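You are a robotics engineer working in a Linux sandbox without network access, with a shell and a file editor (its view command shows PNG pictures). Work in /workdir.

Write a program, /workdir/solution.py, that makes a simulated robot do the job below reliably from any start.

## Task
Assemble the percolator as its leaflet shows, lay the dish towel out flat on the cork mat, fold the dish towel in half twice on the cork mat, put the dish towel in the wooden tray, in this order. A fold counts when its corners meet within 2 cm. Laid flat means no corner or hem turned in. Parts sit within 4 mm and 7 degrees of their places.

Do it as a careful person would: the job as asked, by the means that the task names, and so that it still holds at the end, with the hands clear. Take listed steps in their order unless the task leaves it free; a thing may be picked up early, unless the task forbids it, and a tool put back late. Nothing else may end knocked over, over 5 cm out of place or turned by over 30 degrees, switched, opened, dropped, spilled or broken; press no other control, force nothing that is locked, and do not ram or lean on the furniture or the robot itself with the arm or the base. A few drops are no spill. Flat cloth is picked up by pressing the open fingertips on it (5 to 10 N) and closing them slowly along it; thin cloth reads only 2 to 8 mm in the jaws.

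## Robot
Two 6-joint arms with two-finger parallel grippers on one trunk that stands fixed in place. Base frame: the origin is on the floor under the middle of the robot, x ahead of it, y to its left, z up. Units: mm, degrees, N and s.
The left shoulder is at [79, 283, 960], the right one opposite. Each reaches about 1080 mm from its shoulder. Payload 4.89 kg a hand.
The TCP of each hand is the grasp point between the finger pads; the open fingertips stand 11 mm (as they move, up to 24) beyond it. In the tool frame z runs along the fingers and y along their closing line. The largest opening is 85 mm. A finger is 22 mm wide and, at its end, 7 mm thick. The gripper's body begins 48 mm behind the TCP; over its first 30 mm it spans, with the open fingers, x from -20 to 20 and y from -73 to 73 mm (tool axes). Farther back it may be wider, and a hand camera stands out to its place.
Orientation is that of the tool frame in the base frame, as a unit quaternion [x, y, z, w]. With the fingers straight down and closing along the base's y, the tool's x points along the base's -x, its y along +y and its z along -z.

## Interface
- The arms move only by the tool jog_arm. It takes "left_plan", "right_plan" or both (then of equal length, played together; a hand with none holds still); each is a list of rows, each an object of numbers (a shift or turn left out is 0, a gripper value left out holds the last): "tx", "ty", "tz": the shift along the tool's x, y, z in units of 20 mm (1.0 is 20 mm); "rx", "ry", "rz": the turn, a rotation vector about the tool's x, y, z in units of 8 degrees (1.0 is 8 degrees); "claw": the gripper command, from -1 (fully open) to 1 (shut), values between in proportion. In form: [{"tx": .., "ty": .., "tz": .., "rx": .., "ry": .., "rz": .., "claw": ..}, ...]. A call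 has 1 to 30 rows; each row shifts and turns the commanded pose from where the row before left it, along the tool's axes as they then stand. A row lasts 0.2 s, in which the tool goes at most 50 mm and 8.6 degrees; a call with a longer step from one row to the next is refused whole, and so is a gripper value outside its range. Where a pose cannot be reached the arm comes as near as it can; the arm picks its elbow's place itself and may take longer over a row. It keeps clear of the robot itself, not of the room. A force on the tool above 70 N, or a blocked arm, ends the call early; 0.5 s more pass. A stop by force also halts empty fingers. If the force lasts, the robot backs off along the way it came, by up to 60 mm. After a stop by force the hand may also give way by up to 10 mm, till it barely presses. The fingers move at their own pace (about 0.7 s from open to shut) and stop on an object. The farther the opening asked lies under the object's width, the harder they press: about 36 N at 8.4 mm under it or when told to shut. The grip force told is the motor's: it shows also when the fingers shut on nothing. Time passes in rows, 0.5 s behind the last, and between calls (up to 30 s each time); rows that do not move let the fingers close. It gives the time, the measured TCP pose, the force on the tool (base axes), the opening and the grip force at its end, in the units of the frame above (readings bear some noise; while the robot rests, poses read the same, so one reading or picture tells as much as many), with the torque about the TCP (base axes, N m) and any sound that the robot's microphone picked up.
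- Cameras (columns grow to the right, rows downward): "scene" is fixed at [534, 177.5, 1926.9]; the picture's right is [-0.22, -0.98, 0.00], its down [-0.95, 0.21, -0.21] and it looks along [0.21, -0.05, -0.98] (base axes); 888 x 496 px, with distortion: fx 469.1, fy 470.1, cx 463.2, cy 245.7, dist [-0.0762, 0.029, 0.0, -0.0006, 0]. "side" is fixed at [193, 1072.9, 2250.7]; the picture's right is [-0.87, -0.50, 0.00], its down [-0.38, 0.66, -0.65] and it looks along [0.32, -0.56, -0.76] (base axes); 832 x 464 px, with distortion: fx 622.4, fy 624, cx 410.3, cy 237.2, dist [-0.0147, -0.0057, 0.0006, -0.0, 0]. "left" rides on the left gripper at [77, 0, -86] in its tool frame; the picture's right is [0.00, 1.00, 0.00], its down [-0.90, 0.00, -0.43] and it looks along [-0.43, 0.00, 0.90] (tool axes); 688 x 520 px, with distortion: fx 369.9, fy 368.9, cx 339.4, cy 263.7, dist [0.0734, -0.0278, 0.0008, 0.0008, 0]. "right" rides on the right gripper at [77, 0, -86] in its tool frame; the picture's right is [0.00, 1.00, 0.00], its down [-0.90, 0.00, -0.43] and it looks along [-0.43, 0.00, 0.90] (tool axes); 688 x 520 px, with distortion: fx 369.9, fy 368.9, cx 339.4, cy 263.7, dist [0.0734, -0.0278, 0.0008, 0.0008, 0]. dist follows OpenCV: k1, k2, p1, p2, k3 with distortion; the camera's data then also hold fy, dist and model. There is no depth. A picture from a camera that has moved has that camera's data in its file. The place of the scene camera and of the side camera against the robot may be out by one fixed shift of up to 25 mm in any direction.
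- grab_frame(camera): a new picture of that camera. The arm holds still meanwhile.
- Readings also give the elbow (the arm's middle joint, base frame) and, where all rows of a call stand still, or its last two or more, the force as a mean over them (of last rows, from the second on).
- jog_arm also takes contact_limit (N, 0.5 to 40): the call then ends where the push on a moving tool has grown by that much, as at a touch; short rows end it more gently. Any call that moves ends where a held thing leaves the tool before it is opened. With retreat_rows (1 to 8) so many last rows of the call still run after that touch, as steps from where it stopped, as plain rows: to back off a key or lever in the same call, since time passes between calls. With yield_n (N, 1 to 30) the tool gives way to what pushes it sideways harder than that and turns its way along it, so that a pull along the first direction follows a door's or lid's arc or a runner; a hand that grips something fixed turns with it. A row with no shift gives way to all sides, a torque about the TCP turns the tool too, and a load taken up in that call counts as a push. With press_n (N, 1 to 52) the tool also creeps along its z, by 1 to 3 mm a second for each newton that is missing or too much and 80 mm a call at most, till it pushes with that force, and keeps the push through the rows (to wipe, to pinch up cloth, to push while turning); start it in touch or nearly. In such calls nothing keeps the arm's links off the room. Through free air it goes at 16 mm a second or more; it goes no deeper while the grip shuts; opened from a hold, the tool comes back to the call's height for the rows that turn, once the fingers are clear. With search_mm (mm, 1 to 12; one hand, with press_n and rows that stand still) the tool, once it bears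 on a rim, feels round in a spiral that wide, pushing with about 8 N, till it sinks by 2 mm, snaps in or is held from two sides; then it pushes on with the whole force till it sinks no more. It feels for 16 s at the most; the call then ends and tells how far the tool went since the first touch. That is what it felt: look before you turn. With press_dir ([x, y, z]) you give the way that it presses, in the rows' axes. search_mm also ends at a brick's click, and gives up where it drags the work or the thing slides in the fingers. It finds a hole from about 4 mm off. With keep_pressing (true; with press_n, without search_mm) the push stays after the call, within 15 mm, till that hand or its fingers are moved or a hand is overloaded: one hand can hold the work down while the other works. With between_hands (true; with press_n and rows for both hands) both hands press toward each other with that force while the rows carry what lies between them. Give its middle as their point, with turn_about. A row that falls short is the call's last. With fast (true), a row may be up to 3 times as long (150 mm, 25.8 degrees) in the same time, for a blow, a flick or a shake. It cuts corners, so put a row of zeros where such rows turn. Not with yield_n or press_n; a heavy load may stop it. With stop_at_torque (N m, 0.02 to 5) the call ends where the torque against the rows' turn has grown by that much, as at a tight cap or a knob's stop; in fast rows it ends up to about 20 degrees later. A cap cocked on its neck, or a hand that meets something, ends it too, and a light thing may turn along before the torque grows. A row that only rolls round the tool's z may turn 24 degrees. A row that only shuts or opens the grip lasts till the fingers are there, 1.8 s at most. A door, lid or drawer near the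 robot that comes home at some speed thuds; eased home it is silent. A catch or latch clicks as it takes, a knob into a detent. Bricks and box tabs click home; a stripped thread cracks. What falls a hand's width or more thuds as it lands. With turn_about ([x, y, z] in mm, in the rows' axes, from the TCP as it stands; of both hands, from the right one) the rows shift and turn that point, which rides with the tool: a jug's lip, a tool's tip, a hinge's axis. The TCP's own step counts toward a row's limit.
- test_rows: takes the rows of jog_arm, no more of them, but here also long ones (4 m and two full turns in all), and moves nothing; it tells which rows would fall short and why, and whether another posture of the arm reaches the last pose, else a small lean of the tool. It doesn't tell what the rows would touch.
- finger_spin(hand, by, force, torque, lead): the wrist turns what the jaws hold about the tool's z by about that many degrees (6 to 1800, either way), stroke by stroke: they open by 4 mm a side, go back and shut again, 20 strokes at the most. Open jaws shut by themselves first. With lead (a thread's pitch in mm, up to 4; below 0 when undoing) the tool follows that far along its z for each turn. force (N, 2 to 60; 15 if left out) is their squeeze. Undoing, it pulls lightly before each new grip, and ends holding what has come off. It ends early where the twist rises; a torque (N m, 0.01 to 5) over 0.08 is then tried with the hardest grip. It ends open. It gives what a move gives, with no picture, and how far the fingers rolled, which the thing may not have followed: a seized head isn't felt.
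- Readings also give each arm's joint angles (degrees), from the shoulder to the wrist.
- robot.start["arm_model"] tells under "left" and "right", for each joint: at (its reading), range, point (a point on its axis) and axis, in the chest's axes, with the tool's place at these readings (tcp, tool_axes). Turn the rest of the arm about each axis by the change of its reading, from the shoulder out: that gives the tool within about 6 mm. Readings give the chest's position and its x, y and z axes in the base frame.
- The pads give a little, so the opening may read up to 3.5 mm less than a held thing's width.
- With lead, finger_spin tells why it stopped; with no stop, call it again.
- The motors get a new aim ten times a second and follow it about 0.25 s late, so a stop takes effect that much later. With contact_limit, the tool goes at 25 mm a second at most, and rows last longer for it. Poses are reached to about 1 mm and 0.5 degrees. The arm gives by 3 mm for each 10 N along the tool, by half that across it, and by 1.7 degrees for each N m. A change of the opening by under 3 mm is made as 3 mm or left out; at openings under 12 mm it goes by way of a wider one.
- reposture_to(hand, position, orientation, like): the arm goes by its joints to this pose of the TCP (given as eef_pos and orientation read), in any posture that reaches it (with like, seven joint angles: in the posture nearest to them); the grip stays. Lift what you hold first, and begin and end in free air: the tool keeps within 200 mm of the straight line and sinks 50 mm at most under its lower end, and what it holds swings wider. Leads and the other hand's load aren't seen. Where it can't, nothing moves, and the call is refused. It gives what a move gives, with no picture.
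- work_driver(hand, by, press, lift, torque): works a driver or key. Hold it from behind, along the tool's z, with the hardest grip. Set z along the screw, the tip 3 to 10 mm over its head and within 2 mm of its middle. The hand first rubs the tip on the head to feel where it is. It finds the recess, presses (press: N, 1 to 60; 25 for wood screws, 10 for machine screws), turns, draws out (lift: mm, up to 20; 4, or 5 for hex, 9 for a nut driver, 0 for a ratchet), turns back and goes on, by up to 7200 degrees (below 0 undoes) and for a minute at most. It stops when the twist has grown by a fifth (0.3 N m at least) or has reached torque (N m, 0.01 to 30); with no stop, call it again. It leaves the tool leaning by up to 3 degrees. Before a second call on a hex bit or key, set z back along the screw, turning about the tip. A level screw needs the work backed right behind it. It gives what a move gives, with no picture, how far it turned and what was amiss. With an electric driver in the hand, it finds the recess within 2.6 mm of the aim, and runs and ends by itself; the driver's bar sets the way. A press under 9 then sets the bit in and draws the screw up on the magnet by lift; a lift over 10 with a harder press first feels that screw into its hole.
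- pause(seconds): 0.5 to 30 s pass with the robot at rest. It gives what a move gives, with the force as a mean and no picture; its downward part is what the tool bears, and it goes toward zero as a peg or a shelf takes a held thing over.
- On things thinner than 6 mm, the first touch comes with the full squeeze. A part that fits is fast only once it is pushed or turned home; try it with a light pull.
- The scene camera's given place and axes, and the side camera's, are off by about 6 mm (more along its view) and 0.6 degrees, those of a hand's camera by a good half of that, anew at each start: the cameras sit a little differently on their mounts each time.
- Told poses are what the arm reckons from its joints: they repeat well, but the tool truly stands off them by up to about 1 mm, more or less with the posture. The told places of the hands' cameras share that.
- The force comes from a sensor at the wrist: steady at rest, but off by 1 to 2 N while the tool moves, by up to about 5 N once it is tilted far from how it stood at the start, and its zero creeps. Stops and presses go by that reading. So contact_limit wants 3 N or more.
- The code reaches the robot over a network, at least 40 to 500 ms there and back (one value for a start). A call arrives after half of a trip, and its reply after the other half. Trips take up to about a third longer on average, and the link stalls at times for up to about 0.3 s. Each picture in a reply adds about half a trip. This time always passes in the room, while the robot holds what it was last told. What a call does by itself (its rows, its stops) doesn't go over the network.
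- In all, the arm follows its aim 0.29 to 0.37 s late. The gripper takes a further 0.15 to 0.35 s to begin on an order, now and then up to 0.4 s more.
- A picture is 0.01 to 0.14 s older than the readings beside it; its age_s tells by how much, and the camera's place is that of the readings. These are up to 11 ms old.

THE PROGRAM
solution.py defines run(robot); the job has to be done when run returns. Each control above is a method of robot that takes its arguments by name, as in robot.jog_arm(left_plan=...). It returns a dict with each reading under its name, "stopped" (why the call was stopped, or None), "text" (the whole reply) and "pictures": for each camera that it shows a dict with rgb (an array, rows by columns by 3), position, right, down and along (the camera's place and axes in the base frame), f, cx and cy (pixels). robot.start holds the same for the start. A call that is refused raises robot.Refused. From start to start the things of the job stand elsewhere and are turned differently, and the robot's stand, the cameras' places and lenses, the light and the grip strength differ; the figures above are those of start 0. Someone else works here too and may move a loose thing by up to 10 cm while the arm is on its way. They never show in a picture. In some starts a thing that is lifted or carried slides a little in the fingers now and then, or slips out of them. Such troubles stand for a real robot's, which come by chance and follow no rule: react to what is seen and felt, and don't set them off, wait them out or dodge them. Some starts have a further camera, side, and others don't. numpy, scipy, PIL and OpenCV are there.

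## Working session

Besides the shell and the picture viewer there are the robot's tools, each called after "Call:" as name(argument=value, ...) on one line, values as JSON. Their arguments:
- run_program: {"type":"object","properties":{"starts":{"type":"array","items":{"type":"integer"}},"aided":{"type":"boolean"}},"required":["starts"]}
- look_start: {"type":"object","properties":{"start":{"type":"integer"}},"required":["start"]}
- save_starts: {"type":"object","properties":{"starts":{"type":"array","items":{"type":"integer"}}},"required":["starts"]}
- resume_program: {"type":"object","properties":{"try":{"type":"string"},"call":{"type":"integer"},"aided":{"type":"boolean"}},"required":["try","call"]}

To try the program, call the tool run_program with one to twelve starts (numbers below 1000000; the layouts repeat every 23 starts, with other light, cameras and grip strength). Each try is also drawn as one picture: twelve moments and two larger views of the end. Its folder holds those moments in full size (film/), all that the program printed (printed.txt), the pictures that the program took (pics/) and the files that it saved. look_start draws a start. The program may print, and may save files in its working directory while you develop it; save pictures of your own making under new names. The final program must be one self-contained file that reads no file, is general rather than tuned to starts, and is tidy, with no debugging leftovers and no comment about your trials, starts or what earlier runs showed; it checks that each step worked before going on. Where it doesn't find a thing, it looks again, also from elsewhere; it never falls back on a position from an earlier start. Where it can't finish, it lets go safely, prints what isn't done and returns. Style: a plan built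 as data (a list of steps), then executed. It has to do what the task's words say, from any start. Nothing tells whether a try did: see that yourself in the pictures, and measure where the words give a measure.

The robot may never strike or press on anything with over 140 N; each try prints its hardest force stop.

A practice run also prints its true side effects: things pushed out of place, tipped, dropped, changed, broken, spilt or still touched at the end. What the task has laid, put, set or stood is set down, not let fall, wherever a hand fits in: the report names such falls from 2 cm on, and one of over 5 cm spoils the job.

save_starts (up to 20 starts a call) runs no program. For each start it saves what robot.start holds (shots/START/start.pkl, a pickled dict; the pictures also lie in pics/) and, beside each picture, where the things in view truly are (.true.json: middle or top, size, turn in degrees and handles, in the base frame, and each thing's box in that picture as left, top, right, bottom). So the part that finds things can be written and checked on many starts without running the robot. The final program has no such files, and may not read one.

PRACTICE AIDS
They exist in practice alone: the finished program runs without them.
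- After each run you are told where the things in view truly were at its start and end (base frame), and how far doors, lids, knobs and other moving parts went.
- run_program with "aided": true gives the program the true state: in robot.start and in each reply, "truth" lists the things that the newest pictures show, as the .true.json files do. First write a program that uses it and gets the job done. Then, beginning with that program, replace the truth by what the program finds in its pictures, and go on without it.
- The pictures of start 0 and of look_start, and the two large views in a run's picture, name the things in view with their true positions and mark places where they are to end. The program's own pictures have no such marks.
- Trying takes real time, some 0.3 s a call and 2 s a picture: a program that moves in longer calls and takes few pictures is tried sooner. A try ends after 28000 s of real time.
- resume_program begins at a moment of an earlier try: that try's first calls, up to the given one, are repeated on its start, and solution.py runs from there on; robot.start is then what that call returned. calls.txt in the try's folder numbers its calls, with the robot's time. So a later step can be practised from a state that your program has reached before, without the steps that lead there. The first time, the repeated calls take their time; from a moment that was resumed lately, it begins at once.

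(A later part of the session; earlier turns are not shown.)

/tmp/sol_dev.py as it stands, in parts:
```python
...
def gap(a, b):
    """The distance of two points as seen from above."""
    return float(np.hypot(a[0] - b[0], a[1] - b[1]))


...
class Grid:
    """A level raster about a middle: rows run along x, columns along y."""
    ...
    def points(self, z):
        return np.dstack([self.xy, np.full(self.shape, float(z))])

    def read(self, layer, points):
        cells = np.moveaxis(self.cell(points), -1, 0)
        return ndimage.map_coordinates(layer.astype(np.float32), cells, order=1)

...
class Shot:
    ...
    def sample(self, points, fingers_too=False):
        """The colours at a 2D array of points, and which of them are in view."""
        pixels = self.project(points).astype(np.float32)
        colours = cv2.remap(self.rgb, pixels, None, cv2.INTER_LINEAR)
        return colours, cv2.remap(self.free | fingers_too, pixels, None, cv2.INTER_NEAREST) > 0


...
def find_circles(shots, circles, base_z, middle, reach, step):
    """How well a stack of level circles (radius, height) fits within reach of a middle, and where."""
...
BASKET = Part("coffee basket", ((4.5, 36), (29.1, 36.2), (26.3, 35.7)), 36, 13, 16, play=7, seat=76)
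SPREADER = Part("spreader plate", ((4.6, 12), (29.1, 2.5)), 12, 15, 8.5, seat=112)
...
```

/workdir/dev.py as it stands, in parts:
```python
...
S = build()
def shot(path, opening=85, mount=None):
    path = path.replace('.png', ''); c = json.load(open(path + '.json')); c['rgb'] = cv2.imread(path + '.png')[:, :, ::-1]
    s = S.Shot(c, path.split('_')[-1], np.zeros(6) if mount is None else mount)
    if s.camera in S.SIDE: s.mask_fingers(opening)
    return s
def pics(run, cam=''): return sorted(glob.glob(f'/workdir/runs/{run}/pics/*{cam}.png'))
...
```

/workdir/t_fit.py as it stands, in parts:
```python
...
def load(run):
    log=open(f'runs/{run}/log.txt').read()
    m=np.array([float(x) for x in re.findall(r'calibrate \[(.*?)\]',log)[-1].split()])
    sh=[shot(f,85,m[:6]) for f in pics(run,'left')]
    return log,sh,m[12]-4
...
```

Call:
run_program(starts=[100,101,102,103,104,107,108,109], aided=true)

```text
start 100: the program ran to its end; ended at 236 s after 92 calls; force stops 0; side effects: perc stem on the floor; picture: runs/052_start100/film.png
truly, at the start (base frame, mm): coffee pot middle [930.0, 507.0, 797.0], turned 98.0 degrees; pump stem middle [639.0, 560.0, 804.0], turned 67.0 degrees; coffee basket middle [625.0, 428.0, 758.0], turned 107.0 degrees; spreader plate middle [761.0, 448.0, 746.0], turned 117.0 degrees; coffee pot lid middle [767.0, 607.0, 759.0], turned 120.0 degrees; dish towel middle [803.0, 46.0, 768.0], its own corners [[675.0, 40.0, 762.0], [773.0, 29.0, 755.0], [961.0, 14.0, 750.0], [798.0, -49.0, 745.0]], 20% lying open; cork mat top [810.0, 90.0, 744.0], turned -90.0 degrees; wooden tray top [790.0, -333.0, 746.0], turned -90.0 degrees
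truly, at the end (base frame, mm): coffee pot middle [930.0, 507.0, 797.0], turned 98.0 degrees; pump stem middle [344.0, 706.0, 20.0], turned 158.0 degrees; coffee basket middle [625.0, 428.0, 758.0], turned 107.0 degrees; spreader plate middle [761.0, 448.0, 746.0], turned 117.0 degrees; coffee pot lid middle [767.0, 607.0, 759.0], turned 120.0 degrees; dish towel middle [803.0, 46.0, 768.0], its own corners [[675.0, 40.0, 762.0], [773.0, 29.0, 755.0], [961.0, 14.0, 750.0], [798.0, -49.0, 745.0]], 20% lying open; cork mat top [810.0, 90.0, 744.0], turned -90.0 degrees; wooden tray top [790.0, -333.0, 746.0], turned -90.0 degrees; wooden tray middle [790.0, -333.0, 757.0], turned -90.0 degrees; percolator leaflet middle [1132.0, 267.0, 873.0], turned -87.0 degrees
undone 3

start 101: the program ran to its end; ended at 474 s after 199 calls; force stops 0; side effects: none; picture: runs/052_start101/film.png
truly, at the start (base frame, mm): coffee pot middle [903.0, 345.0, 797.0], turned -7.0 degrees; pump stem middle [661.0, 485.0, 804.0], turned -21.0 degrees; coffee basket middle [664.0, 331.0, 758.0], turned -50.0 degrees; spreader plate middle [762.0, 335.0, 746.0], turned 112.0 degrees; coffee pot lid middle [873.0, 476.0, 759.0], turned -108.0 degrees; dish towel middle [829.0, -75.0, 769.0], its own corners [[714.0, -47.0, 745.0], [814.0, -79.0, 752.0], [969.0, -115.0, 746.0], [810.0, -158.0, 745.0]], 19% lying open; cork mat top [810.0, -10.0, 744.0], turned -90.0 degrees; wooden tray top [790.0, -433.0, 746.0], turned -90.0 degrees; wooden tray middle [790.0, -433.0, 757.0], turned -90.0 degrees
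truly, at the end (base frame, mm): coffee pot middle [903.0, 344.0, 797.0], turned -12.0 degrees; pump stem middle [892.0, 344.0, 808.0], turned -74.0 degrees; coffee basket middle [893.0, 345.0, 834.0], turned 175.0 degrees; spreader plate middle [839.0, 432.0, 758.0], turned 115.0 degrees; coffee pot lid middle [873.0, 476.0, 759.0], turned -108.0 degrees; dish towel middle [829.0, -75.0, 769.0], its own corners [[714.0, -47.0, 745.0], [814.0, -79.0, 752.0], [969.0, -115.0, 746.0], [810.0, -158.0, 745.0]], 19% lying open; cork mat top [810.0, -10.0, 744.0], turned -90.0 degrees; wooden tray top [790.0, -433.0, 746.0], turned -90.0 degrees; wooden tray middle [790.0, -433.0, 757.0], turned -90.0 degrees; percolator leaflet middle [1129.0, 212.0, 873.0], turned -88.0 degrees
undone 0

start 102: the program ran to its end; ended at 403 s after 212 calls; force stops 0; side effects: none; picture: runs/052_start102/film.png
truly, at the start (base frame, mm): coffee pot middle [936.0, 398.0, 797.0], turned -148.0 degrees; pump stem middle [664.0, 463.0, 804.0], turned -159.0 degrees; coffee basket middle [772.0, 534.0, 758.0], turned -158.0 degrees; spreader plate middle [678.0, 348.0, 746.0], turned 71.0 degrees; coffee pot lid middle [789.0, 417.0, 759.0], turned -177.0 degrees; dish towel middle [833.0, 55.0, 766.0], its own corners [[706.0, 19.0, 745.0], [811.0, 37.0, 745.0], [981.0, 49.0, 745.0], [867.0, 104.0, 745.0]], 18% lying open; cork mat top [810.0, -10.0, 744.0], turned -90.0 degrees; wooden tray top [790.0, -433.0, 746.0], turned -90.0 degrees
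truly, at the end (base frame, mm): coffee pot middle [936.0, 398.0, 797.0], turned -148.0 degrees; pump stem middle [946.0, 404.0, 808.0], turned 39.0 degrees; coffee basket middle [947.0, 404.0, 834.0], turned 166.0 degrees; spreader plate middle [946.0, 403.0, 858.0], turned -138.0 degrees; coffee pot lid middle [791.0, 417.0, 759.0], turned -177.0 degrees; dish towel middle [833.0, 55.0, 766.0], its own corners [[706.0, 19.0, 745.0], [811.0, 37.0, 745.0], [981.0, 49.0, 745.0], [867.0, 104.0, 745.0]], 18% lying open; cork mat top [810.0, -10.0, 744.0], turned -90.0 degrees; wooden tray top [790.0, -433.0, 746.0], turned -90.0 degrees; wooden tray middle [790.0, -433.0, 757.0], turned -90.0 degrees; percolator leaflet middle [1140.0, 138.0, 873.0], turned -89.0 degrees
undone 0

start 103: the program ran to its end; ended at 227 s after 92 calls; force stops 0; side effects: none; picture: runs/052_start103/film.png
truly, at the start (base frame, mm): coffee pot middle [918.0, 437.0, 797.0], turned 87.0 degrees; pump stem middle [661.0, 491.0, 804.0], turned -82.0 degrees; coffee basket middle [669.0, 351.0, 758.0], turned 126.0 degrees; spreader plate middle [775.0, 357.0, 746.0], turned -79.0 degrees; coffee pot lid middle [787.0, 477.0, 759.0], turned 50.0 degrees; dish towel middle [812.0, -35.0, 767.0], its own corners [[683.0, -23.0, 754.0], [784.0, -34.0, 745.0], [950.0, -41.0, 747.0], [787.0, -86.0, 782.0]], 20% lying open; cork mat top [810.0, -10.0, 744.0], turned -90.0 degrees; wooden tray top [790.0, -433.0, 746.0], turned -90.0 degrees
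truly, at the end (base frame, mm): coffee pot middle [918.0, 437.0, 797.0], turned 87.0 degrees; pump stem middle [608.0, 488.0, 751.0], turned -96.0 degrees; coffee basket middle [669.0, 351.0, 758.0], turned 126.0 degrees; spreader plate middle [775.0, 357.0, 746.0], turned -79.0 degrees; coffee pot lid middle [787.0, 477.0, 759.0], turned 50.0 degrees; dish towel middle [812.0, -35.0, 767.0], its own corners [[683.0, -23.0, 754.0], [784.0, -34.0, 745.0], [950.0, -41.0, 747.0], [787.0, -86.0, 782.0]], 20% lying open; cork mat top [810.0, -10.0, 744.0], turned -90.0 degrees; wooden tray top [790.0, -433.0, 746.0], turned -90.0 degrees; wooden tray middle [790.0, -433.0, 757.0], turned -90.0 degrees; percolator leaflet middle [1133.0, 181.0, 873.0], turned -87.0 degrees
undone 3

start 104: the program ran to its end; ended at 213 s after 92 calls; force stops 0; side effects: none; picture: runs/052_start104/film.png
truly, at the start (base frame, mm): coffee pot middle [929.0, 339.0, 797.0], turned -35.0 degrees; pump stem middle [627.0, 490.0, 804.0], turned 150.0 degrees; coffee basket middle [677.0, 357.0, 758.0], turned 164.0 degrees; spreader plate middle [771.0, 349.0, 746.0], turned -56.0 degrees; coffee pot lid middle [807.0, 512.0, 759.0], turned -106.0 degrees; dish towel middle [825.0, -29.0, 770.0], its own corners [[702.0, 0.0, 746.0], [800.0, -46.0, 746.0], [954.0, -68.0, 747.0], [772.0, -41.0, 803.0]], 18% lying open; cork mat top [810.0, -10.0, 744.0], turned -90.0 degrees; wooden tray top [790.0, -433.0, 746.0], turned -90.0 degrees
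truly, at the end (base frame, mm): coffee pot middle [929.0, 339.0, 797.0], turned -35.0 degrees; pump stem middle [595.0, 483.0, 750.0], turned -106.0 degrees; coffee basket middle [677.0, 357.0, 758.0], turned 164.0 degrees; spreader plate middle [771.0, 349.0, 746.0], turned -56.0 degrees; coffee pot lid middle [807.0, 512.0, 759.0], turned -106.0 degrees; dish towel middle [825.0, -29.0, 770.0], its own corners [[702.0, 0.0, 746.0], [800.0, -46.0, 746.0], [954.0, -68.0, 747.0], [772.0, -41.0, 803.0]], 18% lying open; cork mat top [810.0, -10.0, 744.0], turned -90.0 degrees; wooden tray top [790.0, -433.0, 746.0], turned -90.0 degrees; wooden tray middle [790.0, -433.0, 757.0], turned -90.0 degrees; percolator leaflet middle [1125.0, 175.0, 873.0], turned -90.0 degrees
undone 3

start 107: the program ran to its end; ended at 384 s after 200 calls; force stops 0; side effects: none; picture: runs/052_start107/film.png
truly, at the start (base frame, mm): coffee pot middle [942.0, 317.0, 797.0], turned -10.0 degrees; pump stem middle [716.0, 504.0, 804.0], turned 6.0 degrees; coffee basket middle [696.0, 409.0, 758.0], turned -68.0 degrees; spreader plate middle [788.0, 336.0, 746.0], turned 70.0 degrees; coffee pot lid middle [850.0, 467.0, 759.0], turned -58.0 degrees; dish towel middle [824.0, -51.0, 769.0], its own corners [[687.0, -38.0, 747.0], [792.0, -63.0, 745.0], [955.0, -72.0, 745.0], [782.0, -22.0, 772.0]], 16% lying open; cork mat top [810.0, -10.0, 744.0], turned -90.0 degrees; wooden tray top [790.0, -433.0, 746.0], turned -90.0 degrees
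truly, at the end (base frame, mm): coffee pot middle [942.0, 317.0, 797.0], turned -10.0 degrees; pump stem middle [931.0, 319.0, 808.0], turned 0.0 degrees; coffee basket middle [931.0, 319.0, 834.0], turned -41.0 degrees; spreader plate middle [931.0, 319.0, 858.0], turned -173.0 degrees; coffee pot lid middle [852.0, 468.0, 759.0], turned -59.0 degrees; dish towel middle [824.0, -51.0, 769.0], its own corners [[687.0, -38.0, 747.0], [792.0, -63.0, 745.0], [955.0, -72.0, 745.0], [782.0, -22.0, 772.0]], 16% lying open; cork mat top [810.0, -10.0, 744.0], turned -90.0 degrees; wooden tray top [790.0, -433.0, 746.0], turned -90.0 degrees; wooden tray middle [790.0, -433.0, 757.0], turned -90.0 degrees; percolator leaflet middle [1145.0, 150.0, 873.0], turned -90.0 degrees
undone 0

start 108: the program ran to its end; ended at 447 s after 219 calls; force stops 0; side effects: none; picture: runs/052_start108/film.png
truly, at the start (base frame, mm): coffee pot middle [918.0, 322.0, 797.0], turned 49.0 degrees; pump stem middle [707.0, 497.0, 804.0], turned 74.0 degrees; coffee basket middle [663.0, 364.0, 758.0], turned -157.0 degrees; spreader plate middle [784.0, 392.0, 746.0], turned 170.0 degrees; coffee pot lid middle [843.0, 506.0, 759.0], turned 86.0 degrees; dish towel middle [850.0, -49.0, 766.0], its own corners [[715.0, -16.0, 745.0], [800.0, -64.0, 745.0], [939.0, -98.0, 745.0], [803.0, -1.0, 758.0]], 20% lying open; cork mat top [810.0, -10.0, 744.0], turned -90.0 degrees; wooden tray top [790.0, -433.0, 746.0], turned -90.0 degrees
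truly, at the end (base frame, mm): coffee pot middle [918.0, 322.0, 797.0], turned 49.0 degrees; pump stem middle [910.0, 313.0, 808.0], turned 78.0 degrees; coffee basket middle [910.0, 313.0, 834.0], turned 43.0 degrees; spreader plate middle [813.0, 454.0, 757.0], turned 172.0 degrees; coffee pot lid middle [843.0, 506.0, 759.0], turned 86.0 degrees; dish towel middle [850.0, -49.0, 766.0], its own corners [[715.0, -16.0, 745.0], [800.0, -64.0, 745.0], [939.0, -98.0, 745.0], [803.0, -1.0, 758.0]], 20% lying open; cork mat top [810.0, -10.0, 744.0], turned -90.0 degrees; wooden tray top [790.0, -433.0, 746.0], turned -90.0 degrees; wooden tray middle [790.0, -433.0, 757.0], turned -90.0 degrees; percolator leaflet middle [1129.0, 122.0, 873.0], turned -88.0 degrees
undone 0

start 109: the program ran to its end; ended at 238 s after 108 calls; force stops 0; side effects: none; picture: runs/052_start109/film.png
truly, at the start (base frame, mm): coffee pot middle [940.0, 421.0, 797.0], turned -125.0 degrees; pump stem middle [795.0, 514.0, 804.0], turned 50.0 degrees; coffee basket middle [695.0, 452.0, 758.0], turned 86.0 degrees; spreader plate middle [785.0, 401.0, 746.0], turned -49.0 degrees; coffee pot lid middle [930.0, 598.0, 759.0], turned 143.0 degrees; dish towel middle [835.0, 95.0, 766.0], its own corners [[714.0, 175.0, 756.0], [790.0, 110.0, 745.0], [929.0, 15.0, 745.0], [866.0, 146.0, 755.0]], 19% lying open; cork mat top [810.0, 90.0, 744.0], turned -90.0 degrees; wooden tray top [790.0, -333.0, 746.0], turned -90.0 degrees
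truly, at the end (base frame, mm): coffee pot middle [940.0, 421.0, 797.0], turned -125.0 degrees; pump stem middle [791.0, 452.0, 805.0], turned 53.0 degrees; coffee basket middle [695.0, 452.0, 758.0], turned 86.0 degrees; spreader plate middle [784.0, 399.0, 746.0], turned -48.0 degrees; coffee pot lid middle [930.0, 598.0, 759.0], turned 143.0 degrees; dish towel middle [835.0, 95.0, 766.0], its own corners [[714.0, 175.0, 756.0], [790.0, 110.0, 745.0], [929.0, 15.0, 745.0], [866.0, 146.0, 755.0]], 19% lying open; wooden tray top [790.0, -333.0, 746.0], turned -90.0 degrees; wooden tray middle [790.0, -333.0, 757.0], turned -90.0 degrees; percolator leaflet middle [1137.0, 239.0, 873.0], turned -90.0 degrees
undone 3
```

```bash
cd /workdir; for s in 100 101 102 103 104 107 108 109; do echo "== $s"; grep -E "^DROP|PART.*(askew|gripped|done)|^  askew|slant|TROUBLE|in pot|STEP" runs/052_start$s/log.txt | grep -v "on purpose" | cut -c1-135 | tail -n +3| head -24; done
```

```text
== 100
DROP pump stem on coffee pot lid
STEP fit the pump stem 1
  in pot [11.8 10.8 11.1 10.2 10.2 11.7 10.4 11. ] [-2.   3.7] -1.5
PART pump stem done [344, 706, 20] tilt 105 z -40 pot [931.6, 495.6]
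TROUBLE the pump stem was not found
STEP fit the pump stem 2
  askew 0.3110409334367718 [625.8 426.1 750.7  -5.8   0.2]
  askew 0.23957960630188713 [603.9 382.5 784.6  -0.6 -89.8] [603.5 318.5 784.8] 89.84438934737078
PART pump stem askew [344, 706, 20] tilt 105 z -40 pot [931.6, 495.6]
TROUBLE the pump stem was not found
STEP fit the pump stem 3
  in pot [10.9 11.8 10.5 10.8 13.  12.6 12.5 12. ] [ 1.5 -3.1] 4.5
PART pump stem done [344, 706, 20] tilt 105 z -40 pot [931.6, 495.6]
TROUBLE the pump stem was not found
STEP fit the pump stem 4
  askew 0.3230727104916762 [625.7 426.6 750.3  -5.8  -0.2]
  askew 0.25780871475413675 [587.5 386.5 773.8  90.   -1.2] [651.5 385.7 773.7] 90.04167726475421
PART pump stem askew [344, 706, 20] tilt 105 z -40 pot [931.6, 495.6]
TROUBLE the pump stem was not found
STEP fit the pump stem 5
  in pot [11.5 11.6 10.7 10.9 10.1 10.7 10.7 10.2] [ 7.3 -0.3] 0.0
PART pump stem done [344, 706, 20] tilt 105 z -40 pot [931.6, 495.6]
TROUBLE the pump stem was not found
== 101
DROP pump stem on spreader plate
STEP fit the pump stem 1
  in pot [11.9 11.8 12.2 11.2 12.2 12.3 11.4 12.6] [0.1 1. ] 9.0
PART pump stem done [730, 374, 809] tilt 10 z 737 pot [891.6, 346.4]
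TROUBLE the pump stem was not found
STEP fit the pump stem 2
  askew 0.6234769347380867 [737.1 365.3 747.3  -6.9   7.5]
  askew 0.6147236421193096 [737.4 365.  746.4  -7.    7.5] [729.6 373.4 809.3] 10.30476044587492
PART pump stem askew [730, 374, 809] tilt 10 z 737 pot [891.6, 346.4]
  slant 10.30476044587492 [ 12.2 -13.1 -98.4] [725.  378.4 846.7]
PART pump stem gripped [730, 374, 809] tilt 10 z 737 pot [891.6, 346.4]
  in pot [73.4 74.7 68.  52.8 42.5 39.5 38.6 36.8] [-0.4 -1.3] 0.0
PART pump stem done [892, 345, 808] tilt 0 z 744 pot [890.8, 347.4]
STEP fit the coffee basket 0
TROUBLE the coffee basket is no longer where it was seen
STEP fit the coffee basket 1
DROP coffee basket on spreader plate
STEP fit the coffee basket 2
  askew 0.794169762399801 [728.3 355.2 740.6  -6.2   4.2]
  askew 0.792752634182136 [729.2 356.9 741.   -7.3   1.3] [726.9 357.4 758.9] 7.371879967611938
PART coffee basket askew [726, 358, 760] tilt 3 z 739 pot [890.8, 347.4]
  slant 7.371879967611938 [ 12.6  -2.3 -99.2] [726.7 357.4 760.8]
PART coffee basket gripped [727, 358, 760] tilt 3 z 739 pot [890.8, 347.4]
  in pot [66.9 66.7 58.8 49.3 46.2 39.2 39.4 35.6] [ 0.8 -1.8] -1.5
== 102
DROP pump stem on coffee basket
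STEP fit the pump stem 1
  in pot [11.6 11.3 12.2 12.6 11.8 13.1 11.1 10.7] [ 0.1 -0.6] 6.0
PART pump stem done [753, 522, 840] tilt 0 z 776 pot [945.8, 404.1]
TROUBLE the pump stem was not found
STEP fit the pump stem 2
  askew 0.3835696833436693 [757.1 526.8 761.6  -2.7  -2.7]
  askew 0.46616579186072793 [754.4 522.7 769.3  -1.   -0.6] [753.3 522.1 833.3] 1.1504633009781724
PART pump stem askew [753, 522, 840] tilt 0 z 776 pot [945.8, 404.1]
  slant 1.1504633009781724 [   1.8    1.  -100. ] [752.6 521.7 871.3]
PART pump stem gripped [753, 522, 840] tilt 0 z 776 pot [945.8, 404.1]
  in pot [71.4 73.4 68.  55.2 41.9 38.9 38.6 35.3] [-0.5 -0.1] 0.0
PART pump stem done [945, 404, 808] tilt 0 z 744 pot [945.8, 404.1]
STEP fit the coffee basket 0
DROP coffee basket on coffee pot lid
STEP fit the coffee basket 1
  in pot [18.8 19.4 20.6 21.1 21.2 20.1 20.1 19. ] [-11.5  10.3] 4.5
PART coffee basket done [781, 474, 770] tilt 31 z 736 pot [945.8, 404.1]
TROUBLE the coffee basket was not found
STEP fit the coffee basket 2
  askew 0.7913428066062504 [783.8 464.  752.5 -10.   28.3]
  askew 0.7972693082733785 [784.1 464.1 752.4 -10.3  28.5] [781.  472.6 768. ] 30.344026513362692
PART coffee basket askew [781, 474, 770] tilt 31 z 736 pot [945.8, 404.1]
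  slant 30.344026513362692 [ 17.1 -47.5 -86.3] [780.7 473.6 769.7]
== 103
DROP pump stem on coffee pot lid
STEP fit the pump stem 1
  in pot [11.3 11.5 11.8 11.9 12.6 12.9 13.  12. ] [1.  0.4] 7.5
PART pump stem done [608, 488, 751] tilt 112 z 688 pot [917.4, 425.5]
TROUBLE the pump stem was not found
STEP fit the pump stem 2
  askew 0.407933534236876 [953.7 503.4 761.9 -36.3  -1. ]
  askew 0.2440423425688369 [959.8 498.5 756.9 -23.9  -7.9] [934.  489.9 814.9] 25.138718775530958
PART pump stem askew [608, 488, 751] tilt 112 z 688 pot [917.4, 425.5]
TROUBLE the pump stem was not found
STEP fit the pump stem 3
  in pot [11.2 11.6 11.2 11.9 12.2 12.9 12.9 13.6] [0.8 0.4] 9.0
PART pump stem done [608, 488, 751] tilt 112 z 688 pot [917.4, 425.5]
TROUBLE the pump stem was not found
STEP fit the pump stem 4
  askew 0.4110758285655864 [956.2 503.4 766.5 -38.4  -1. ]
  askew 0.2236184519654528 [960.4 496.9 755.7 -24.1  -7.7] [934.4 488.6 813.6] 25.27922375295727
PART pump stem askew [608, 488, 751] tilt 112 z 688 pot [917.4, 425.5]
TROUBLE the pump stem was not found
STEP fit the pump stem 5
  in pot [11.8 11.  11.3 11.4 10.7 12.1 13.1 13.7] [-3.5 -3.5] 9.0
PART pump stem done [608, 488, 751] tilt 112 z 688 pot [917.4, 425.5]
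TROUBLE the pump stem was not found
== 104
DROP pump stem on coffee basket
STEP fit the pump stem 1
  in pot [15.2 13.3 11.9 11.7 11.7 12.8 13.9 13.5] [ 4.2 -1.6] -1.5
PART pump stem done [595, 483, 750] tilt 113 z 678 pot [919.6, 345.6]
TROUBLE the pump stem was not found
STEP fit the pump stem 2
  askew 0.3927751021389006 [636.1 439.6 781.8 -74.7  79.7]
  askew 0.35993834923747686 [635.5 440.6 777.  -73.1  78. ] [593.6 485.3 758.4] 106.83087703469616
PART pump stem askew [595, 483, 750] tilt 113 z 678 pot [919.6, 345.6]
TROUBLE the pump stem was not found
STEP fit the pump stem 3
  in pot [13.5 13.  12.3 11.2 11.3 12.1 12.7 13.4] [ 5.6 -1.4] -1.5
PART pump stem done [595, 483, 750] tilt 113 z 678 pot [919.6, 345.6]
TROUBLE the pump stem was not found
STEP fit the pump stem 4
  askew 0.393464192405475 [636.  440.  778.1 -73.7  78.2]
  askew 0.3638517891389143 [635.5 440.8 777.1 -73.2  78. ] [593.6 485.4 758.4] 107.00404620307268
PART pump stem askew [595, 483, 750] tilt 113 z 678 pot [919.6, 345.6]
TROUBLE the pump stem was not found
STEP fit the pump stem 5
  in pot [13.3 12.8 12.2 11.3 12.  13.3 13.9 13.9] [-4.3 -3.7] 7.5
PART pump stem done [595, 483, 750] tilt 113 z 678 pot [919.6, 345.6]
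TROUBLE the pump stem was not found
== 107
DROP pump stem on coffee basket
STEP fit the pump stem 1
  in pot [12.2 12.3 11.5 11.  11.9 11.4 10.3 10.5] [6.4 1.2] 0.0
PART pump stem done [743, 539, 759] tilt 105 z 694 pot [930.7, 319.0]
TROUBLE the pump stem was not found
STEP fit the pump stem 2
  askew 0.47099430194376624 [717.8 480.6 775.9  40.6  95.7]
  askew 0.48582303610744243 [718.2 480.7 773.8  39.9  95.3] [742.3 538.2 759.1] 103.29280145522557
PART pump stem askew [743, 539, 759] tilt 105 z 694 pot [930.7, 319.0]
  slant 15.487771012792695 [-10.3 -24.6 -96.4] [756.5 572.3 750.4]
PART pump stem gripped [743, 539, 759] tilt 105 z 694 pot [930.7, 319.0]
  in pot [71.6 75.3 73.9 66.6 50.8 40.8 37.8 35.8] [ 0.3 -0.3] 0.0
PART pump stem done [931, 319, 808] tilt 0 z 744 pot [930.7, 319.0]
STEP fit the coffee basket 0
DROP coffee basket on spreader plate
STEP fit the coffee basket 1
TROUBLE the coffee basket is no longer where it was seen
STEP fit the coffee basket 2
  askew 0.7870869419196943 [717.7 407.7 739.3  -1.7  -1.9]
  askew 0.7897545272533745 [716.4 406.1 739.8   0.3   0.9] [716.5 406.4 757.8] 0.9758745748427397
PART coffee basket askew [717, 407, 758] tilt 0 z 740 pot [930.7, 319.0]
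  in pot [67.9 71.1 65.1 55.7 48.1 43.5 37.8 36.5] [-0.7 -0.2] 0.0
PART coffee basket done [931, 319, 834] tilt 0 z 816 pot [930.7, 319.0]
STEP fit the spreader plate 0
== 108
DROP pump stem on coffee basket
STEP fit the pump stem 1
  in pot [13.3 12.2 13.3 12.1 13.2 11.9 12.5 11.7] [-3.5  0.8] 1.5
PART pump stem done [725, 528, 760] tilt 105 z 704 pot [910.5, 313.3]
TROUBLE the pump stem was not found
STEP fit the pump stem 2
  askew 0.4729145502691086 [701.7 468.7 776.6  37.7  96.2]
  askew 0.4682345778665046 [702.3 469.1 775.5  37.4  96. ] [724.9 527.2 761.1] 102.99405533478414
PART pump stem askew [725, 528, 760] tilt 105 z 704 pot [910.5, 313.3]
  slant 15.573127047204533 [ -9.7 -25.  -96.3] [738.3 561.7 752.6]
TROUBLE the fingers missed the pump stem
STEP fit the pump stem 3
  in pot [11.8 11.4 12.2 13.2 12.9 10.9 11.2 12.8] [ 1.7 -4.3] 3.0
PART pump stem done [727, 526, 760] tilt 105 z 700 pot [910.5, 313.3]
TROUBLE the pump stem was not found
STEP fit the pump stem 4
  askew 0.47984673302121483 [706.7 466.7 776.7  34.9  97.3]
  askew 0.47393593506833354 [706.6 466.9 775.4  35.1  97.1] [727.8 525.5 760.7] 103.25378282357732
PART pump stem askew [727, 526, 760] tilt 105 z 700 pot [910.5, 313.3]
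  slant 15.498919193263621 [ -9.1 -25.1 -96.4] [740.4 560.3 752. ]
PART pump stem gripped [728, 526, 760] tilt 105 z 700 pot [910.5, 313.3]
  in pot [70.1 74.5 73.2 65.4 49.  39.9 37.6 36.2] [-0.1  0.5] 0.0
PART pump stem done [910, 313, 808] tilt 0 z 744 pot [910.5, 313.3]
STEP fit the coffee basket 0
== 109
DROP pump stem on spreader plate
STEP fit the pump stem 1
  in pot [10.4 10.4 10.1  9.1  9.6  9.1  9.  10.2] [-2.2 -6.9] -1.5
PART pump stem done [791, 452, 805] tilt 2 z 739 pot [946.6, 430.4]
TROUBLE the pump stem was not found
STEP fit the pump stem 2
  askew 0.5975817396390334 [791.5 448.6 742.1  -0.1   2.5]
  askew 0.5709189814320051 [790.9 448.9 742.3   0.1   2.8] [791.  452.  806.2] 2.798005109745918
PART pump stem askew [791, 452, 805] tilt 2 z 739 pot [946.6, 430.4]
  in pot [10.4  9.9  9.7  8.9  9.9 10.  10.6  9.5] [-6.   4.4] 7.5
PART pump stem done [791, 452, 805] tilt 2 z 739 pot [946.6, 430.4]
TROUBLE the pump stem was not found
STEP fit the pump stem 3
  in pot [10.4 10.3  9.1 10.3  9.1 10.4  9.3  9.6] [ 5.3 -2.7] -1.5
PART pump stem done [791, 452, 805] tilt 2 z 739 pot [946.6, 430.4]
TROUBLE the pump stem was not found
STEP fit the pump stem 4
  askew 0.599635808321834 [791.5 448.7 742.7  -0.1   2.5]
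  askew 0.5701053117941368 [791.3 448.9 742.1  -0.1   2.6] [791.2 451.8 806. ] 2.6269206381657484
PART pump stem askew [791, 452, 805] tilt 2 z 739 pot [946.6, 430.4]
  in pot [10.6  9.7 10.1 11.  10.3 11.5 10.3 12. ] [-5.5 -2.8] 9.0
PART pump stem done [791, 452, 805] tilt 2 z 739 pot [946.6, 430.4]
TROUBLE the pump stem was not found
STEP fit the pump stem 5
```

```bash
cd /workdir; for s in 101 102 107 108; do echo "== $s"; grep -E "^DROP|PART.*(askew|gripped|done|round)|^  askew|slant|TROUBLE|in pot|STEP|locate \(4.6" runs/052_start$s/log.txt | grep -v "on purpose" | cut -c1-135 | sed -n '/STEP fit the spreader plate 0/,$p' | head -30; done; grep -A6 "slant" runs/052_start108/log.txt | head -8 | cut -c1-170; echo; grep -B1 "PART spreader plate done" runs/04[0-7]*/log.txt | grep "in pot" | sed 's/.*in pot//' | head -40;  grep "locate (37, 2)" runs/052_start109/log.txt
```

```text
== 101
STEP fit the spreader plate 0
  locate (4.6, 12) 0.89 [760.7 334.6]
PART spreader plate round [762, 335, 746] tilt 0 z 740 pot [890.8, 347.4]
  locate (4.6, 12) 0.83 [760.6 335. ]
DROP spreader plate on coffee pot lid
STEP fit the spreader plate 1
  locate (4.6, 12) 0.43 [840.7 431.3]
PART spreader plate round [839, 432, 758] tilt 26 z 735 pot [890.8, 347.4]
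  in pot [46.6 43.1 39.7 43.8 48.  50.6 48.6 40.8] [ 0.9 -1.8] 6.0
PART spreader plate done [839, 432, 758] tilt 26 z 735 pot [890.8, 347.4]
  locate (4.6, 12) 0.51 [891.3 344.6]
TROUBLE the fingers missed the spreader plate
STEP fit the spreader plate 2
  askew 0.8796867925071413 [839.8 434.  752.9 -15.2 -23. ]
  askew 0.8712911550420794 [839.9 434.  752.5 -14.9 -23.4] [838.4 431.7 757.8] 27.750389602244347
PART spreader plate askew [839, 432, 758] tilt 26 z 735 pot [890.8, 347.4]
  slant 0 [   0.    0. -100.] [839.1 432.7 755.6]
TROUBLE the fingers met something above the spreader plate's neck
STEP fit the spreader plate 3
  locate (4.6, 12) 0.43 [839.5 430.6]
PART spreader plate round [839, 432, 758] tilt 26 z 735 pot [891.8, 346.4]
  in pot [49.1 42.3 39.6 43.4 44.9 49.1 47.5 39. ] [ 0.8 -1.9] -1.5
PART spreader plate done [839, 432, 758] tilt 26 z 735 pot [891.8, 346.4]
== 102
STEP fit the spreader plate 0
  locate (4.6, 12) 0.91 [677.3 347.8]
PART spreader plate round [678, 348, 746] tilt 0 z 740 pot [945.8, 404.1]
  locate (4.6, 12) 0.86 [677.4 348.1]
DROP spreader plate on coffee pot lid
STEP fit the spreader plate 1
  locate (4.6, 12) 0.59 [737.3 378.8]
PART spreader plate round [738, 381, 757] tilt 23 z 735 pot [945.8, 404.1]
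  locate (4.6, 12) 0.55 [741.4 380.2]
  locate (4.6, 12) 0.56 [741.2 380.2]
TROUBLE the fingers met something above the spreader plate's neck
STEP fit the spreader plate 2
  askew 0.8980700349521883 [737.6 380.8 750.3 -17.9 -14.7]
  askew 0.897611862937099 [737.6 381.  750.3 -16.8 -15. ] [735.9 379.5 755.9] 22.47326275288189
PART spreader plate askew [737, 380, 756] tilt 22 z 735 pot [945.8, 404.1]
  slant 22.47326275288189 [ 28.5  25.4 -92.4] [736.6 380.1 753.6]
PART spreader plate gripped [738, 380, 756] tilt 22 z 735 pot [945.8, 404.1]
  locate (4.6, 12) 0.91 [675.3 347.5]
PART spreader plate round [676, 348, 746] tilt 0 z 740 pot [945.8, 404.1]
  locate (4.6, 12) 0.85 [675.2 347.7]
  locate (4.6, 12) 0.63 [945.2 484.2]
  in pot [59.7 61.2 54.  43.7 40.7 34.7 31.1 29. ] [ 0.3 -0.9] 0.0
PART spreader plate done [946, 403, 858] tilt 0 z 852 pot [945.8, 404.1]
== 107
STEP fit the spreader plate 0
  locate (4.6, 12) 0.86 [787.5 335.2]
PART spreader plate round [788, 336, 746] tilt 0 z 740 pot [930.7, 319.0]
  locate (4.6, 12) 0.84 [787.6 335.3]
DROP spreader plate on coffee pot lid
STEP fit the spreader plate 1
  locate (4.6, 12) 0.78 [827.1 402.7]
PART spreader plate round [826, 404, 751] tilt 10 z 739 pot [930.7, 319.0]
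  locate (4.6, 12) 0.57 [827.3 401. ]
TROUBLE the fingers met something above the spreader plate's neck
STEP fit the spreader plate 2
  askew 0.8610797747141625 [827.5 405.5 745.6  -2.9 -10.5]
  askew 0.8667165416585387 [827.6 405.5 745.3  -2.9 -10.6] [827.3 404.4 751.2] 10.968523099544646
PART spreader plate askew [828, 405, 751] tilt 10 z 739 pot [930.7, 319.0]
  slant 10.968523099544646 [  5.1  18.3 -98.2] [827.4 404.9 748.8]
PART spreader plate gripped [828, 405, 751] tilt 10 z 740 pot [930.7, 319.0]
  locate (4.6, 12) 0.86 [787.1 334.8]
PART spreader plate round [788, 335, 746] tilt 0 z 740 pot [930.7, 319.0]
  locate (4.6, 12) 0.84 [787.4 334.7]
  locate (4.6, 12) 0.62 [929.8 398.9]
  in pot [57.  64.4 66.9 57.7 51.8 43.7 39.9 36.5] [-0.8 -0.4] 1.5
PART spreader plate done [931, 319, 858] tilt 0 z 852 pot [930.7, 319.0]
== 108
STEP fit the spreader plate 0
  locate (4.6, 12) 0.87 [785.1 392.5]
PART spreader plate round [784, 392, 746] tilt 0 z 740 pot [910.5, 313.3]
  locate (4.6, 12) 0.85 [785.2 392.6]
DROP spreader plate on coffee pot lid
STEP fit the spreader plate 1
  locate (4.6, 12) 0.48 [816.5 453.1]
PART spreader plate round [813, 454, 757] tilt 24 z 737 pot [910.5, 313.3]
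  in pot [48.8 48.  38.4 38.9 41.3 40.7 38.2 34.6] [ 0.5 -0.6] -1.5
PART spreader plate done [813, 454, 757] tilt 24 z 737 pot [910.5, 313.3]
  slant 15.573127047204533 [ -9.7 -25.  -96.3] [738.3 561.7 752.6]
 . stand_up r297 t121  l[745,580,818] w22.4 r[654,-432,992] w85.1
 . close_on r304 t124  l[741,566,774] w22.4 r[654,-432,992] w85.1
 . grip r307 t125  l[741,567,777] w0.0 r[654,-433,992] w85.1
TROUBLE the fingers missed the pump stem
 . grip r311 t127  l[741,567,777] w8.0 r[654,-432,992] w85.1
 . let_go r314 t128  l[740,566,919] w8.0 r[654,-432,992] w85.1
--

 [60.1 61.3 58.2 48.4 46.2 36.1 33.8 29.2] [1.2 0.4] 0.0
 [54.  58.1 57.1 50.3 44.9 40.  34.7 33.4] [1.  1.1] 0.0
 [59.8 66.8 67.7 57.2 50.5 41.7 40.8 38.8] [-1.   0.1] 1.5
 [55.4 61.1 59.7 48.  46.6 42.4 34.2 31. ] [ 1.  -1.7] 0.0
 [54.1 57.  54.2 44.5 40.5 35.2 30.9 29.3] [ 2.7 -0.3] 0.0
 [62.9 69.5 61.2 48.4 42.  36.8 33.2 31.9] [0.8 0. ] 0.0
 [60.6 67.2 60.5 49.  42.4 38.1 37.3 33.2] [-0.5 -0.6] 0.0
 [60.  64.4 61.8 51.2 45.3 38.1 36.5 33.9] [-0.3 -1. ] 0.0
 [61.1 66.5 65.2 53.7 49.9 41.4 39.9 38.1] [-0.2  1.1] 0.0
 [64.2 65.1 59.2 48.5 43.7 37.7 35.6 34. ] [-0.5 -0.1] 0.0
 [55.4 59.8 52.  45.1 41.3 32.6 30.1 28.8] [-1.7 -0.5] 0.0
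 [64.6 69.6 64.8 51.2 44.8 40.6 37.2 33. ] [0.9 1.6] 0.0
 [56.5 59.4 56.8 45.  37.2 36.3 34.4 30.4] [ 0.5 -0.1] 0.0
 [58.8 61.4 58.  48.  45.9 36.8 34.4 30.1] [-2.2  0.7] 0.0
 [48.7 53.6 53.  45.2 43.5 41.8 35.7 32.6] [0.8 1.1] 0.0
 [58.6 59.9 56.6 47.2 45.5 39.4 34.  30.3] [ 1.  -0.7] 0.0
 [56.1 58.9 53.6 46.6 41.4 34.8 31.6 30.4] [0.7 0.4] 0.0
 [58.3 60.7 51.2 43.9 39.  32.7 32.  29.1] [ 0.9 -0.2] 0.0
 [56.8 62.  59.7 52.  42.9 36.5 33.8 31.8] [1.2 0.6] 0.0
 [56.7 63.8 65.5 57.5 51.8 43.6 41.5 35.9] [-0.9  2.1] 1.5
 [60.4 65.  61.3 50.3 46.8 40.6 37.2 34.7] [0.2 0.4] 0.0
 [55.9 58.9 57.5 50.5 45.2 40.6 36.4 33.2] [2.1 0.5] 0.0
 [62.8 66.6 58.2 45.6 38.7 32.8 30.8 27.5] [0.6 0.4] 0.0
 [61.8 65.1 60.6 50.7 43.4 37.2 35.  32.7] [ 0.4 -0.7] 0.0
  locate (37, 2) 0.66 [795.7 513.2]
  locate (37, 2) 0.69 [795.2 514.4]
  locate (37, 2) 0.46 [791.7 453.9]
  locate (37, 2) 0.44 [791.8 453.6]
  locate (37, 2) 0.47 [791.8 453.6]
  locate (37, 2) 0.44 [791.9 453.8]
  locate (37, 2) 0.44 [791.8 453.7]
```

```bash
cd /workdir; cat > t_ip.py <<'E'
from views import *
def inpot(run):
    log=open(f'runs/{run}/log.txt').read()
    m=np.array([float(x) for x in re.findall(r'calibrate \[(.*?)\]',log)[-1].split()])
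    fs=[f for f in pics(run) if 'left' in f]; J=[json.load(open(f[:-4]+'.json')) for f in fs]
    out={}
    for name,t in re.findall(r'PART (\D+?) done (\[.*?\]) tilt [01] ',log):
        part=[p for p in S.PARTS if p.name==name][0]; c=np.array(eval(t),float)
        zc=m[12]-4+part.seat+part.height+75+86
        ks=[k for k in range(len(J)-1) if all(abs(J[i]['position'][2]-zc)<(5) and S.gap(J[i]['position'],c)<110 for i in (k,k+1))]
        if ks and abs(c[2]-740-part.seat-part.height/2)<2: out[name]=([shot(fs[i],85,m[:6]) for i in (ks[-1],ks[-1]+1)],c,m[12]-4)
    return out
if __name__=='__main__':
    runs=[d[5:] for d in sorted(glob.glob('runs/04[4-7]_start*'))]
    rows=[]
    for run in runs:
        o=inpot(run)
        if 'coffee basket' in o and 'spreader plate' in o:
            ims=[]
            for n in ('coffee basket','spreader plate'):
                sh,c,top=o[n]; g=S.Grid(c,45,45,0.45)
                ims+=[s.sample(g.points(top+114.5))[0][:200,:200] for s in sh]
            rows.append(np.vstack(ims))
    print(len(rows)); cv2.imwrite('v/m.png',np.hstack(rows[:8])[...,::-1])
E
python3 t_ip.py
```

```text
Traceback (most recent call last):
  File "/workdir/t_ip.py", line 17, in <module>
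    o=inpot(run)
  File "/workdir/t_ip.py", line 4, in inpot
    m=np.array([float(x) for x in re.findall(r'calibrate \[(.*?)\]',log)[-1].split()])
                                  ~~~~~~~~~~~~~~~~~~~~~~~~~~~~~~~~~~~~~~^^^^
IndexError: list index out of range
```

View /workdir/v/m.png

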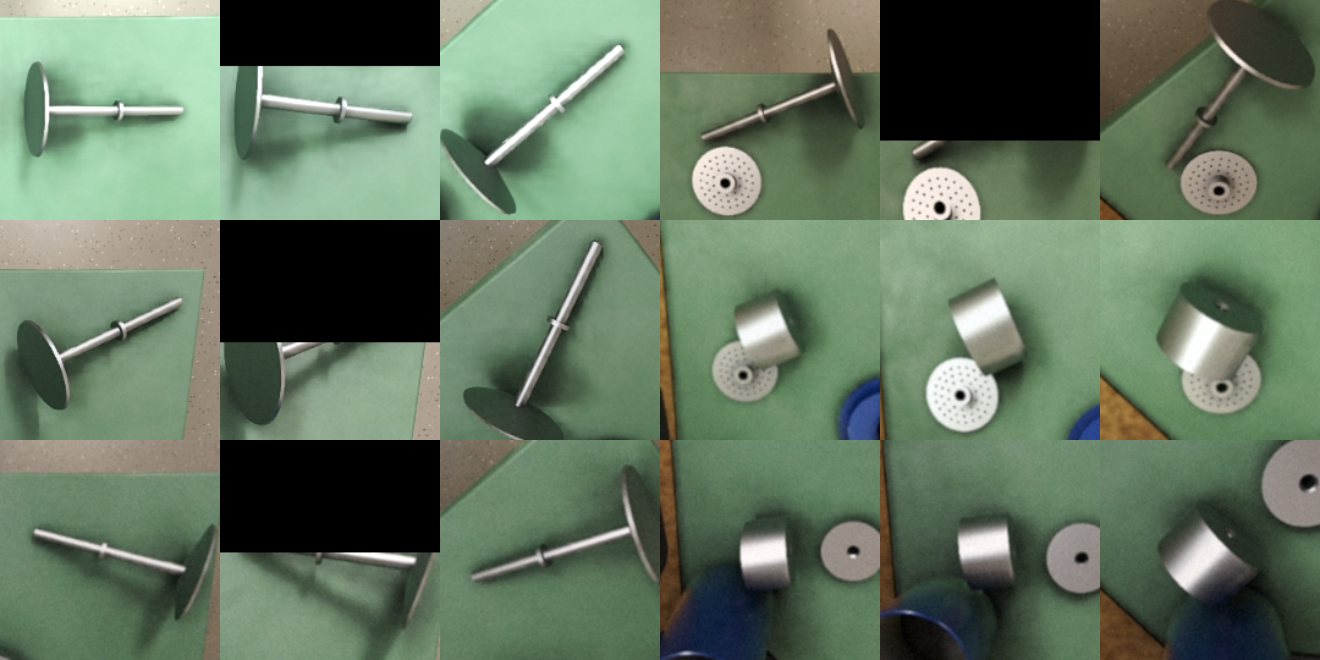

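```bash
cd /workdir; sed -i "s|runs=\[d\[5:\] for d in sorted(glob.glob('runs/04\[4-7\]_start\*'))\]|runs=RUNS|; s|^if __name__|RUNS=[d[5:-8] for d in sorted(glob.glob('runs/0[3-5]?_start*/log.txt'))[::-1] if 'spreader plate done' in open(d).read() and 'calibrate' in open(d).read()]\nif __name__|" t_ip.py; python3 t_ip.py
```

```text
62[ WARN:0@10.635] global loadsave.cpp:1063 imwrite_ Unsupported depth image for selected encoder is fallbacked to CV_8U.
```

View /workdir/v/m.png

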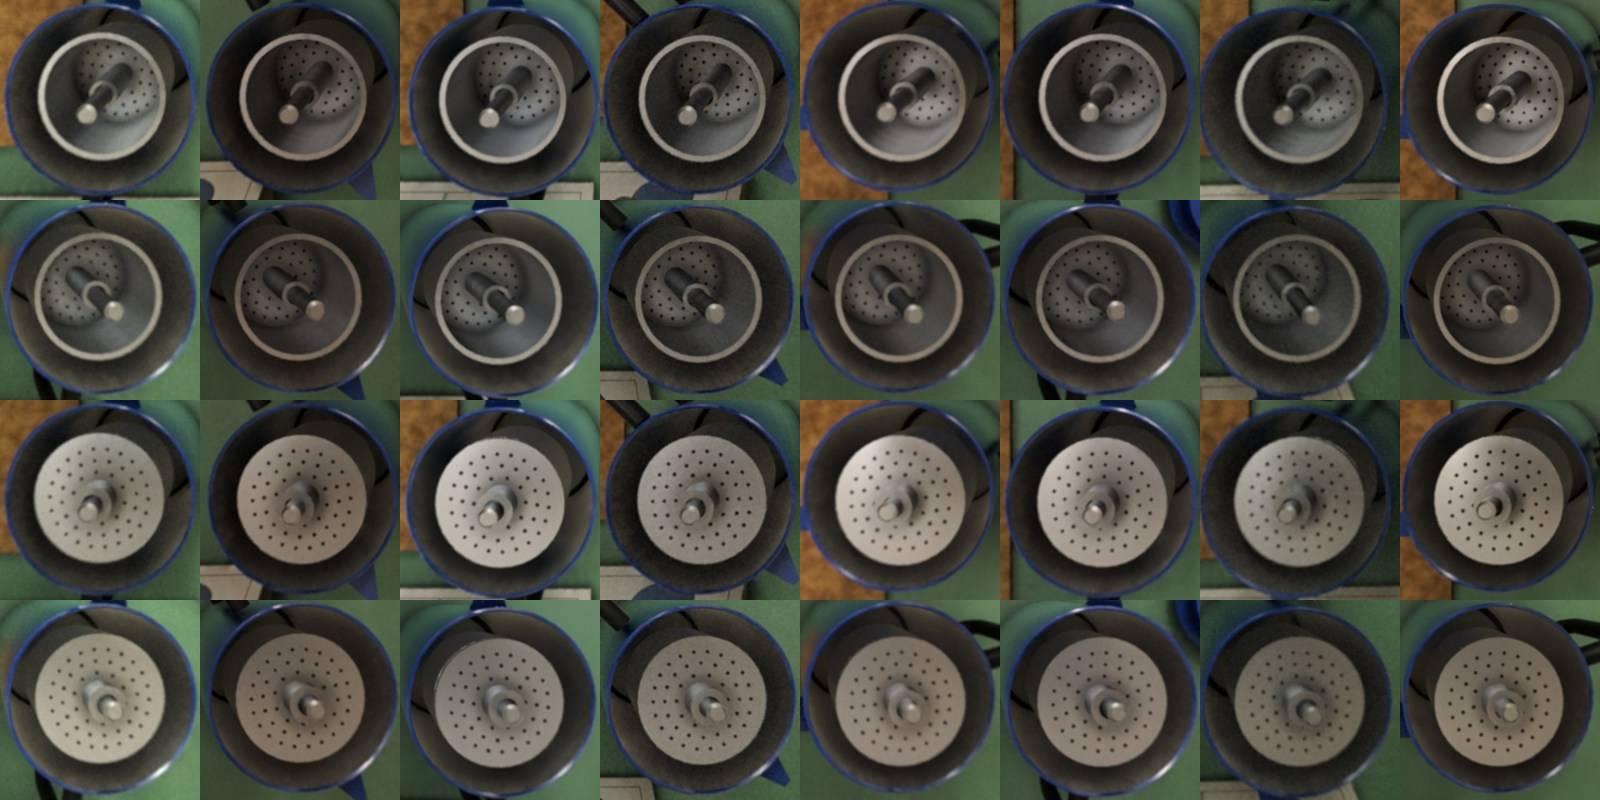

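```bash
cd /workdir; cat > t_ip2.py <<'E'
from t_ip import *
from multiprocessing import Pool
def one(run):
    o=inpot(run); r=[]
    if not('coffee basket' in o and 'spreader plate' in o): return None
    for n in ('coffee basket','spreader plate'):
        sh,c,top=o[n]
        r+=[max(S.find_circles(sh,S.SPREADER.circles,top+112+z,c,8,0.4)[0] for z in np.arange(-1.5,10,1.5)), S.find_circles(sh,S.BASKET.circles,top+76,c,8,0.4)[0], S.find_circles(sh,S.BASKET.circles,top+76,c,8,0.3)[0]]
    return r
if __name__=='__main__':
    cv2.setNumThreads(1)
    R=np.array([r for r in Pool(2).map(one,RUNS) if r]); print(len(R)); print('neg sp, neg ba, neg ba.3, pos sp, pos ba, pos ba.3'); print(np.percentile(R,[0,10,50,90,100],axis=0).round(2))
    print(np.percentile(R[:,0]-R[:,2],[0,50,100]).round(2),np.percentile(R[:,3]-R[:,5],[0,50,100]).round(2))
E
time OMP_NUM_THREADS=1 python3 t_ip2.py
```

```text
62
neg sp, neg ba, neg ba.3, pos sp, pos ba, pos ba.3
[[0.38 0.59 0.6  0.54 0.23 0.23]
 [0.42 0.65 0.66 0.58 0.24 0.24]
 [0.47 0.69 0.7  0.62 0.26 0.26]
 [0.52 0.72 0.73 0.67 0.29 0.29]
 [0.59 0.74 0.75 0.69 0.3  0.31]]
[-0.3  -0.22 -0.12] [0.25 0.36 0.46]
real	0m43.393s
user	1m16.822s
sys	0m1.735s
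```

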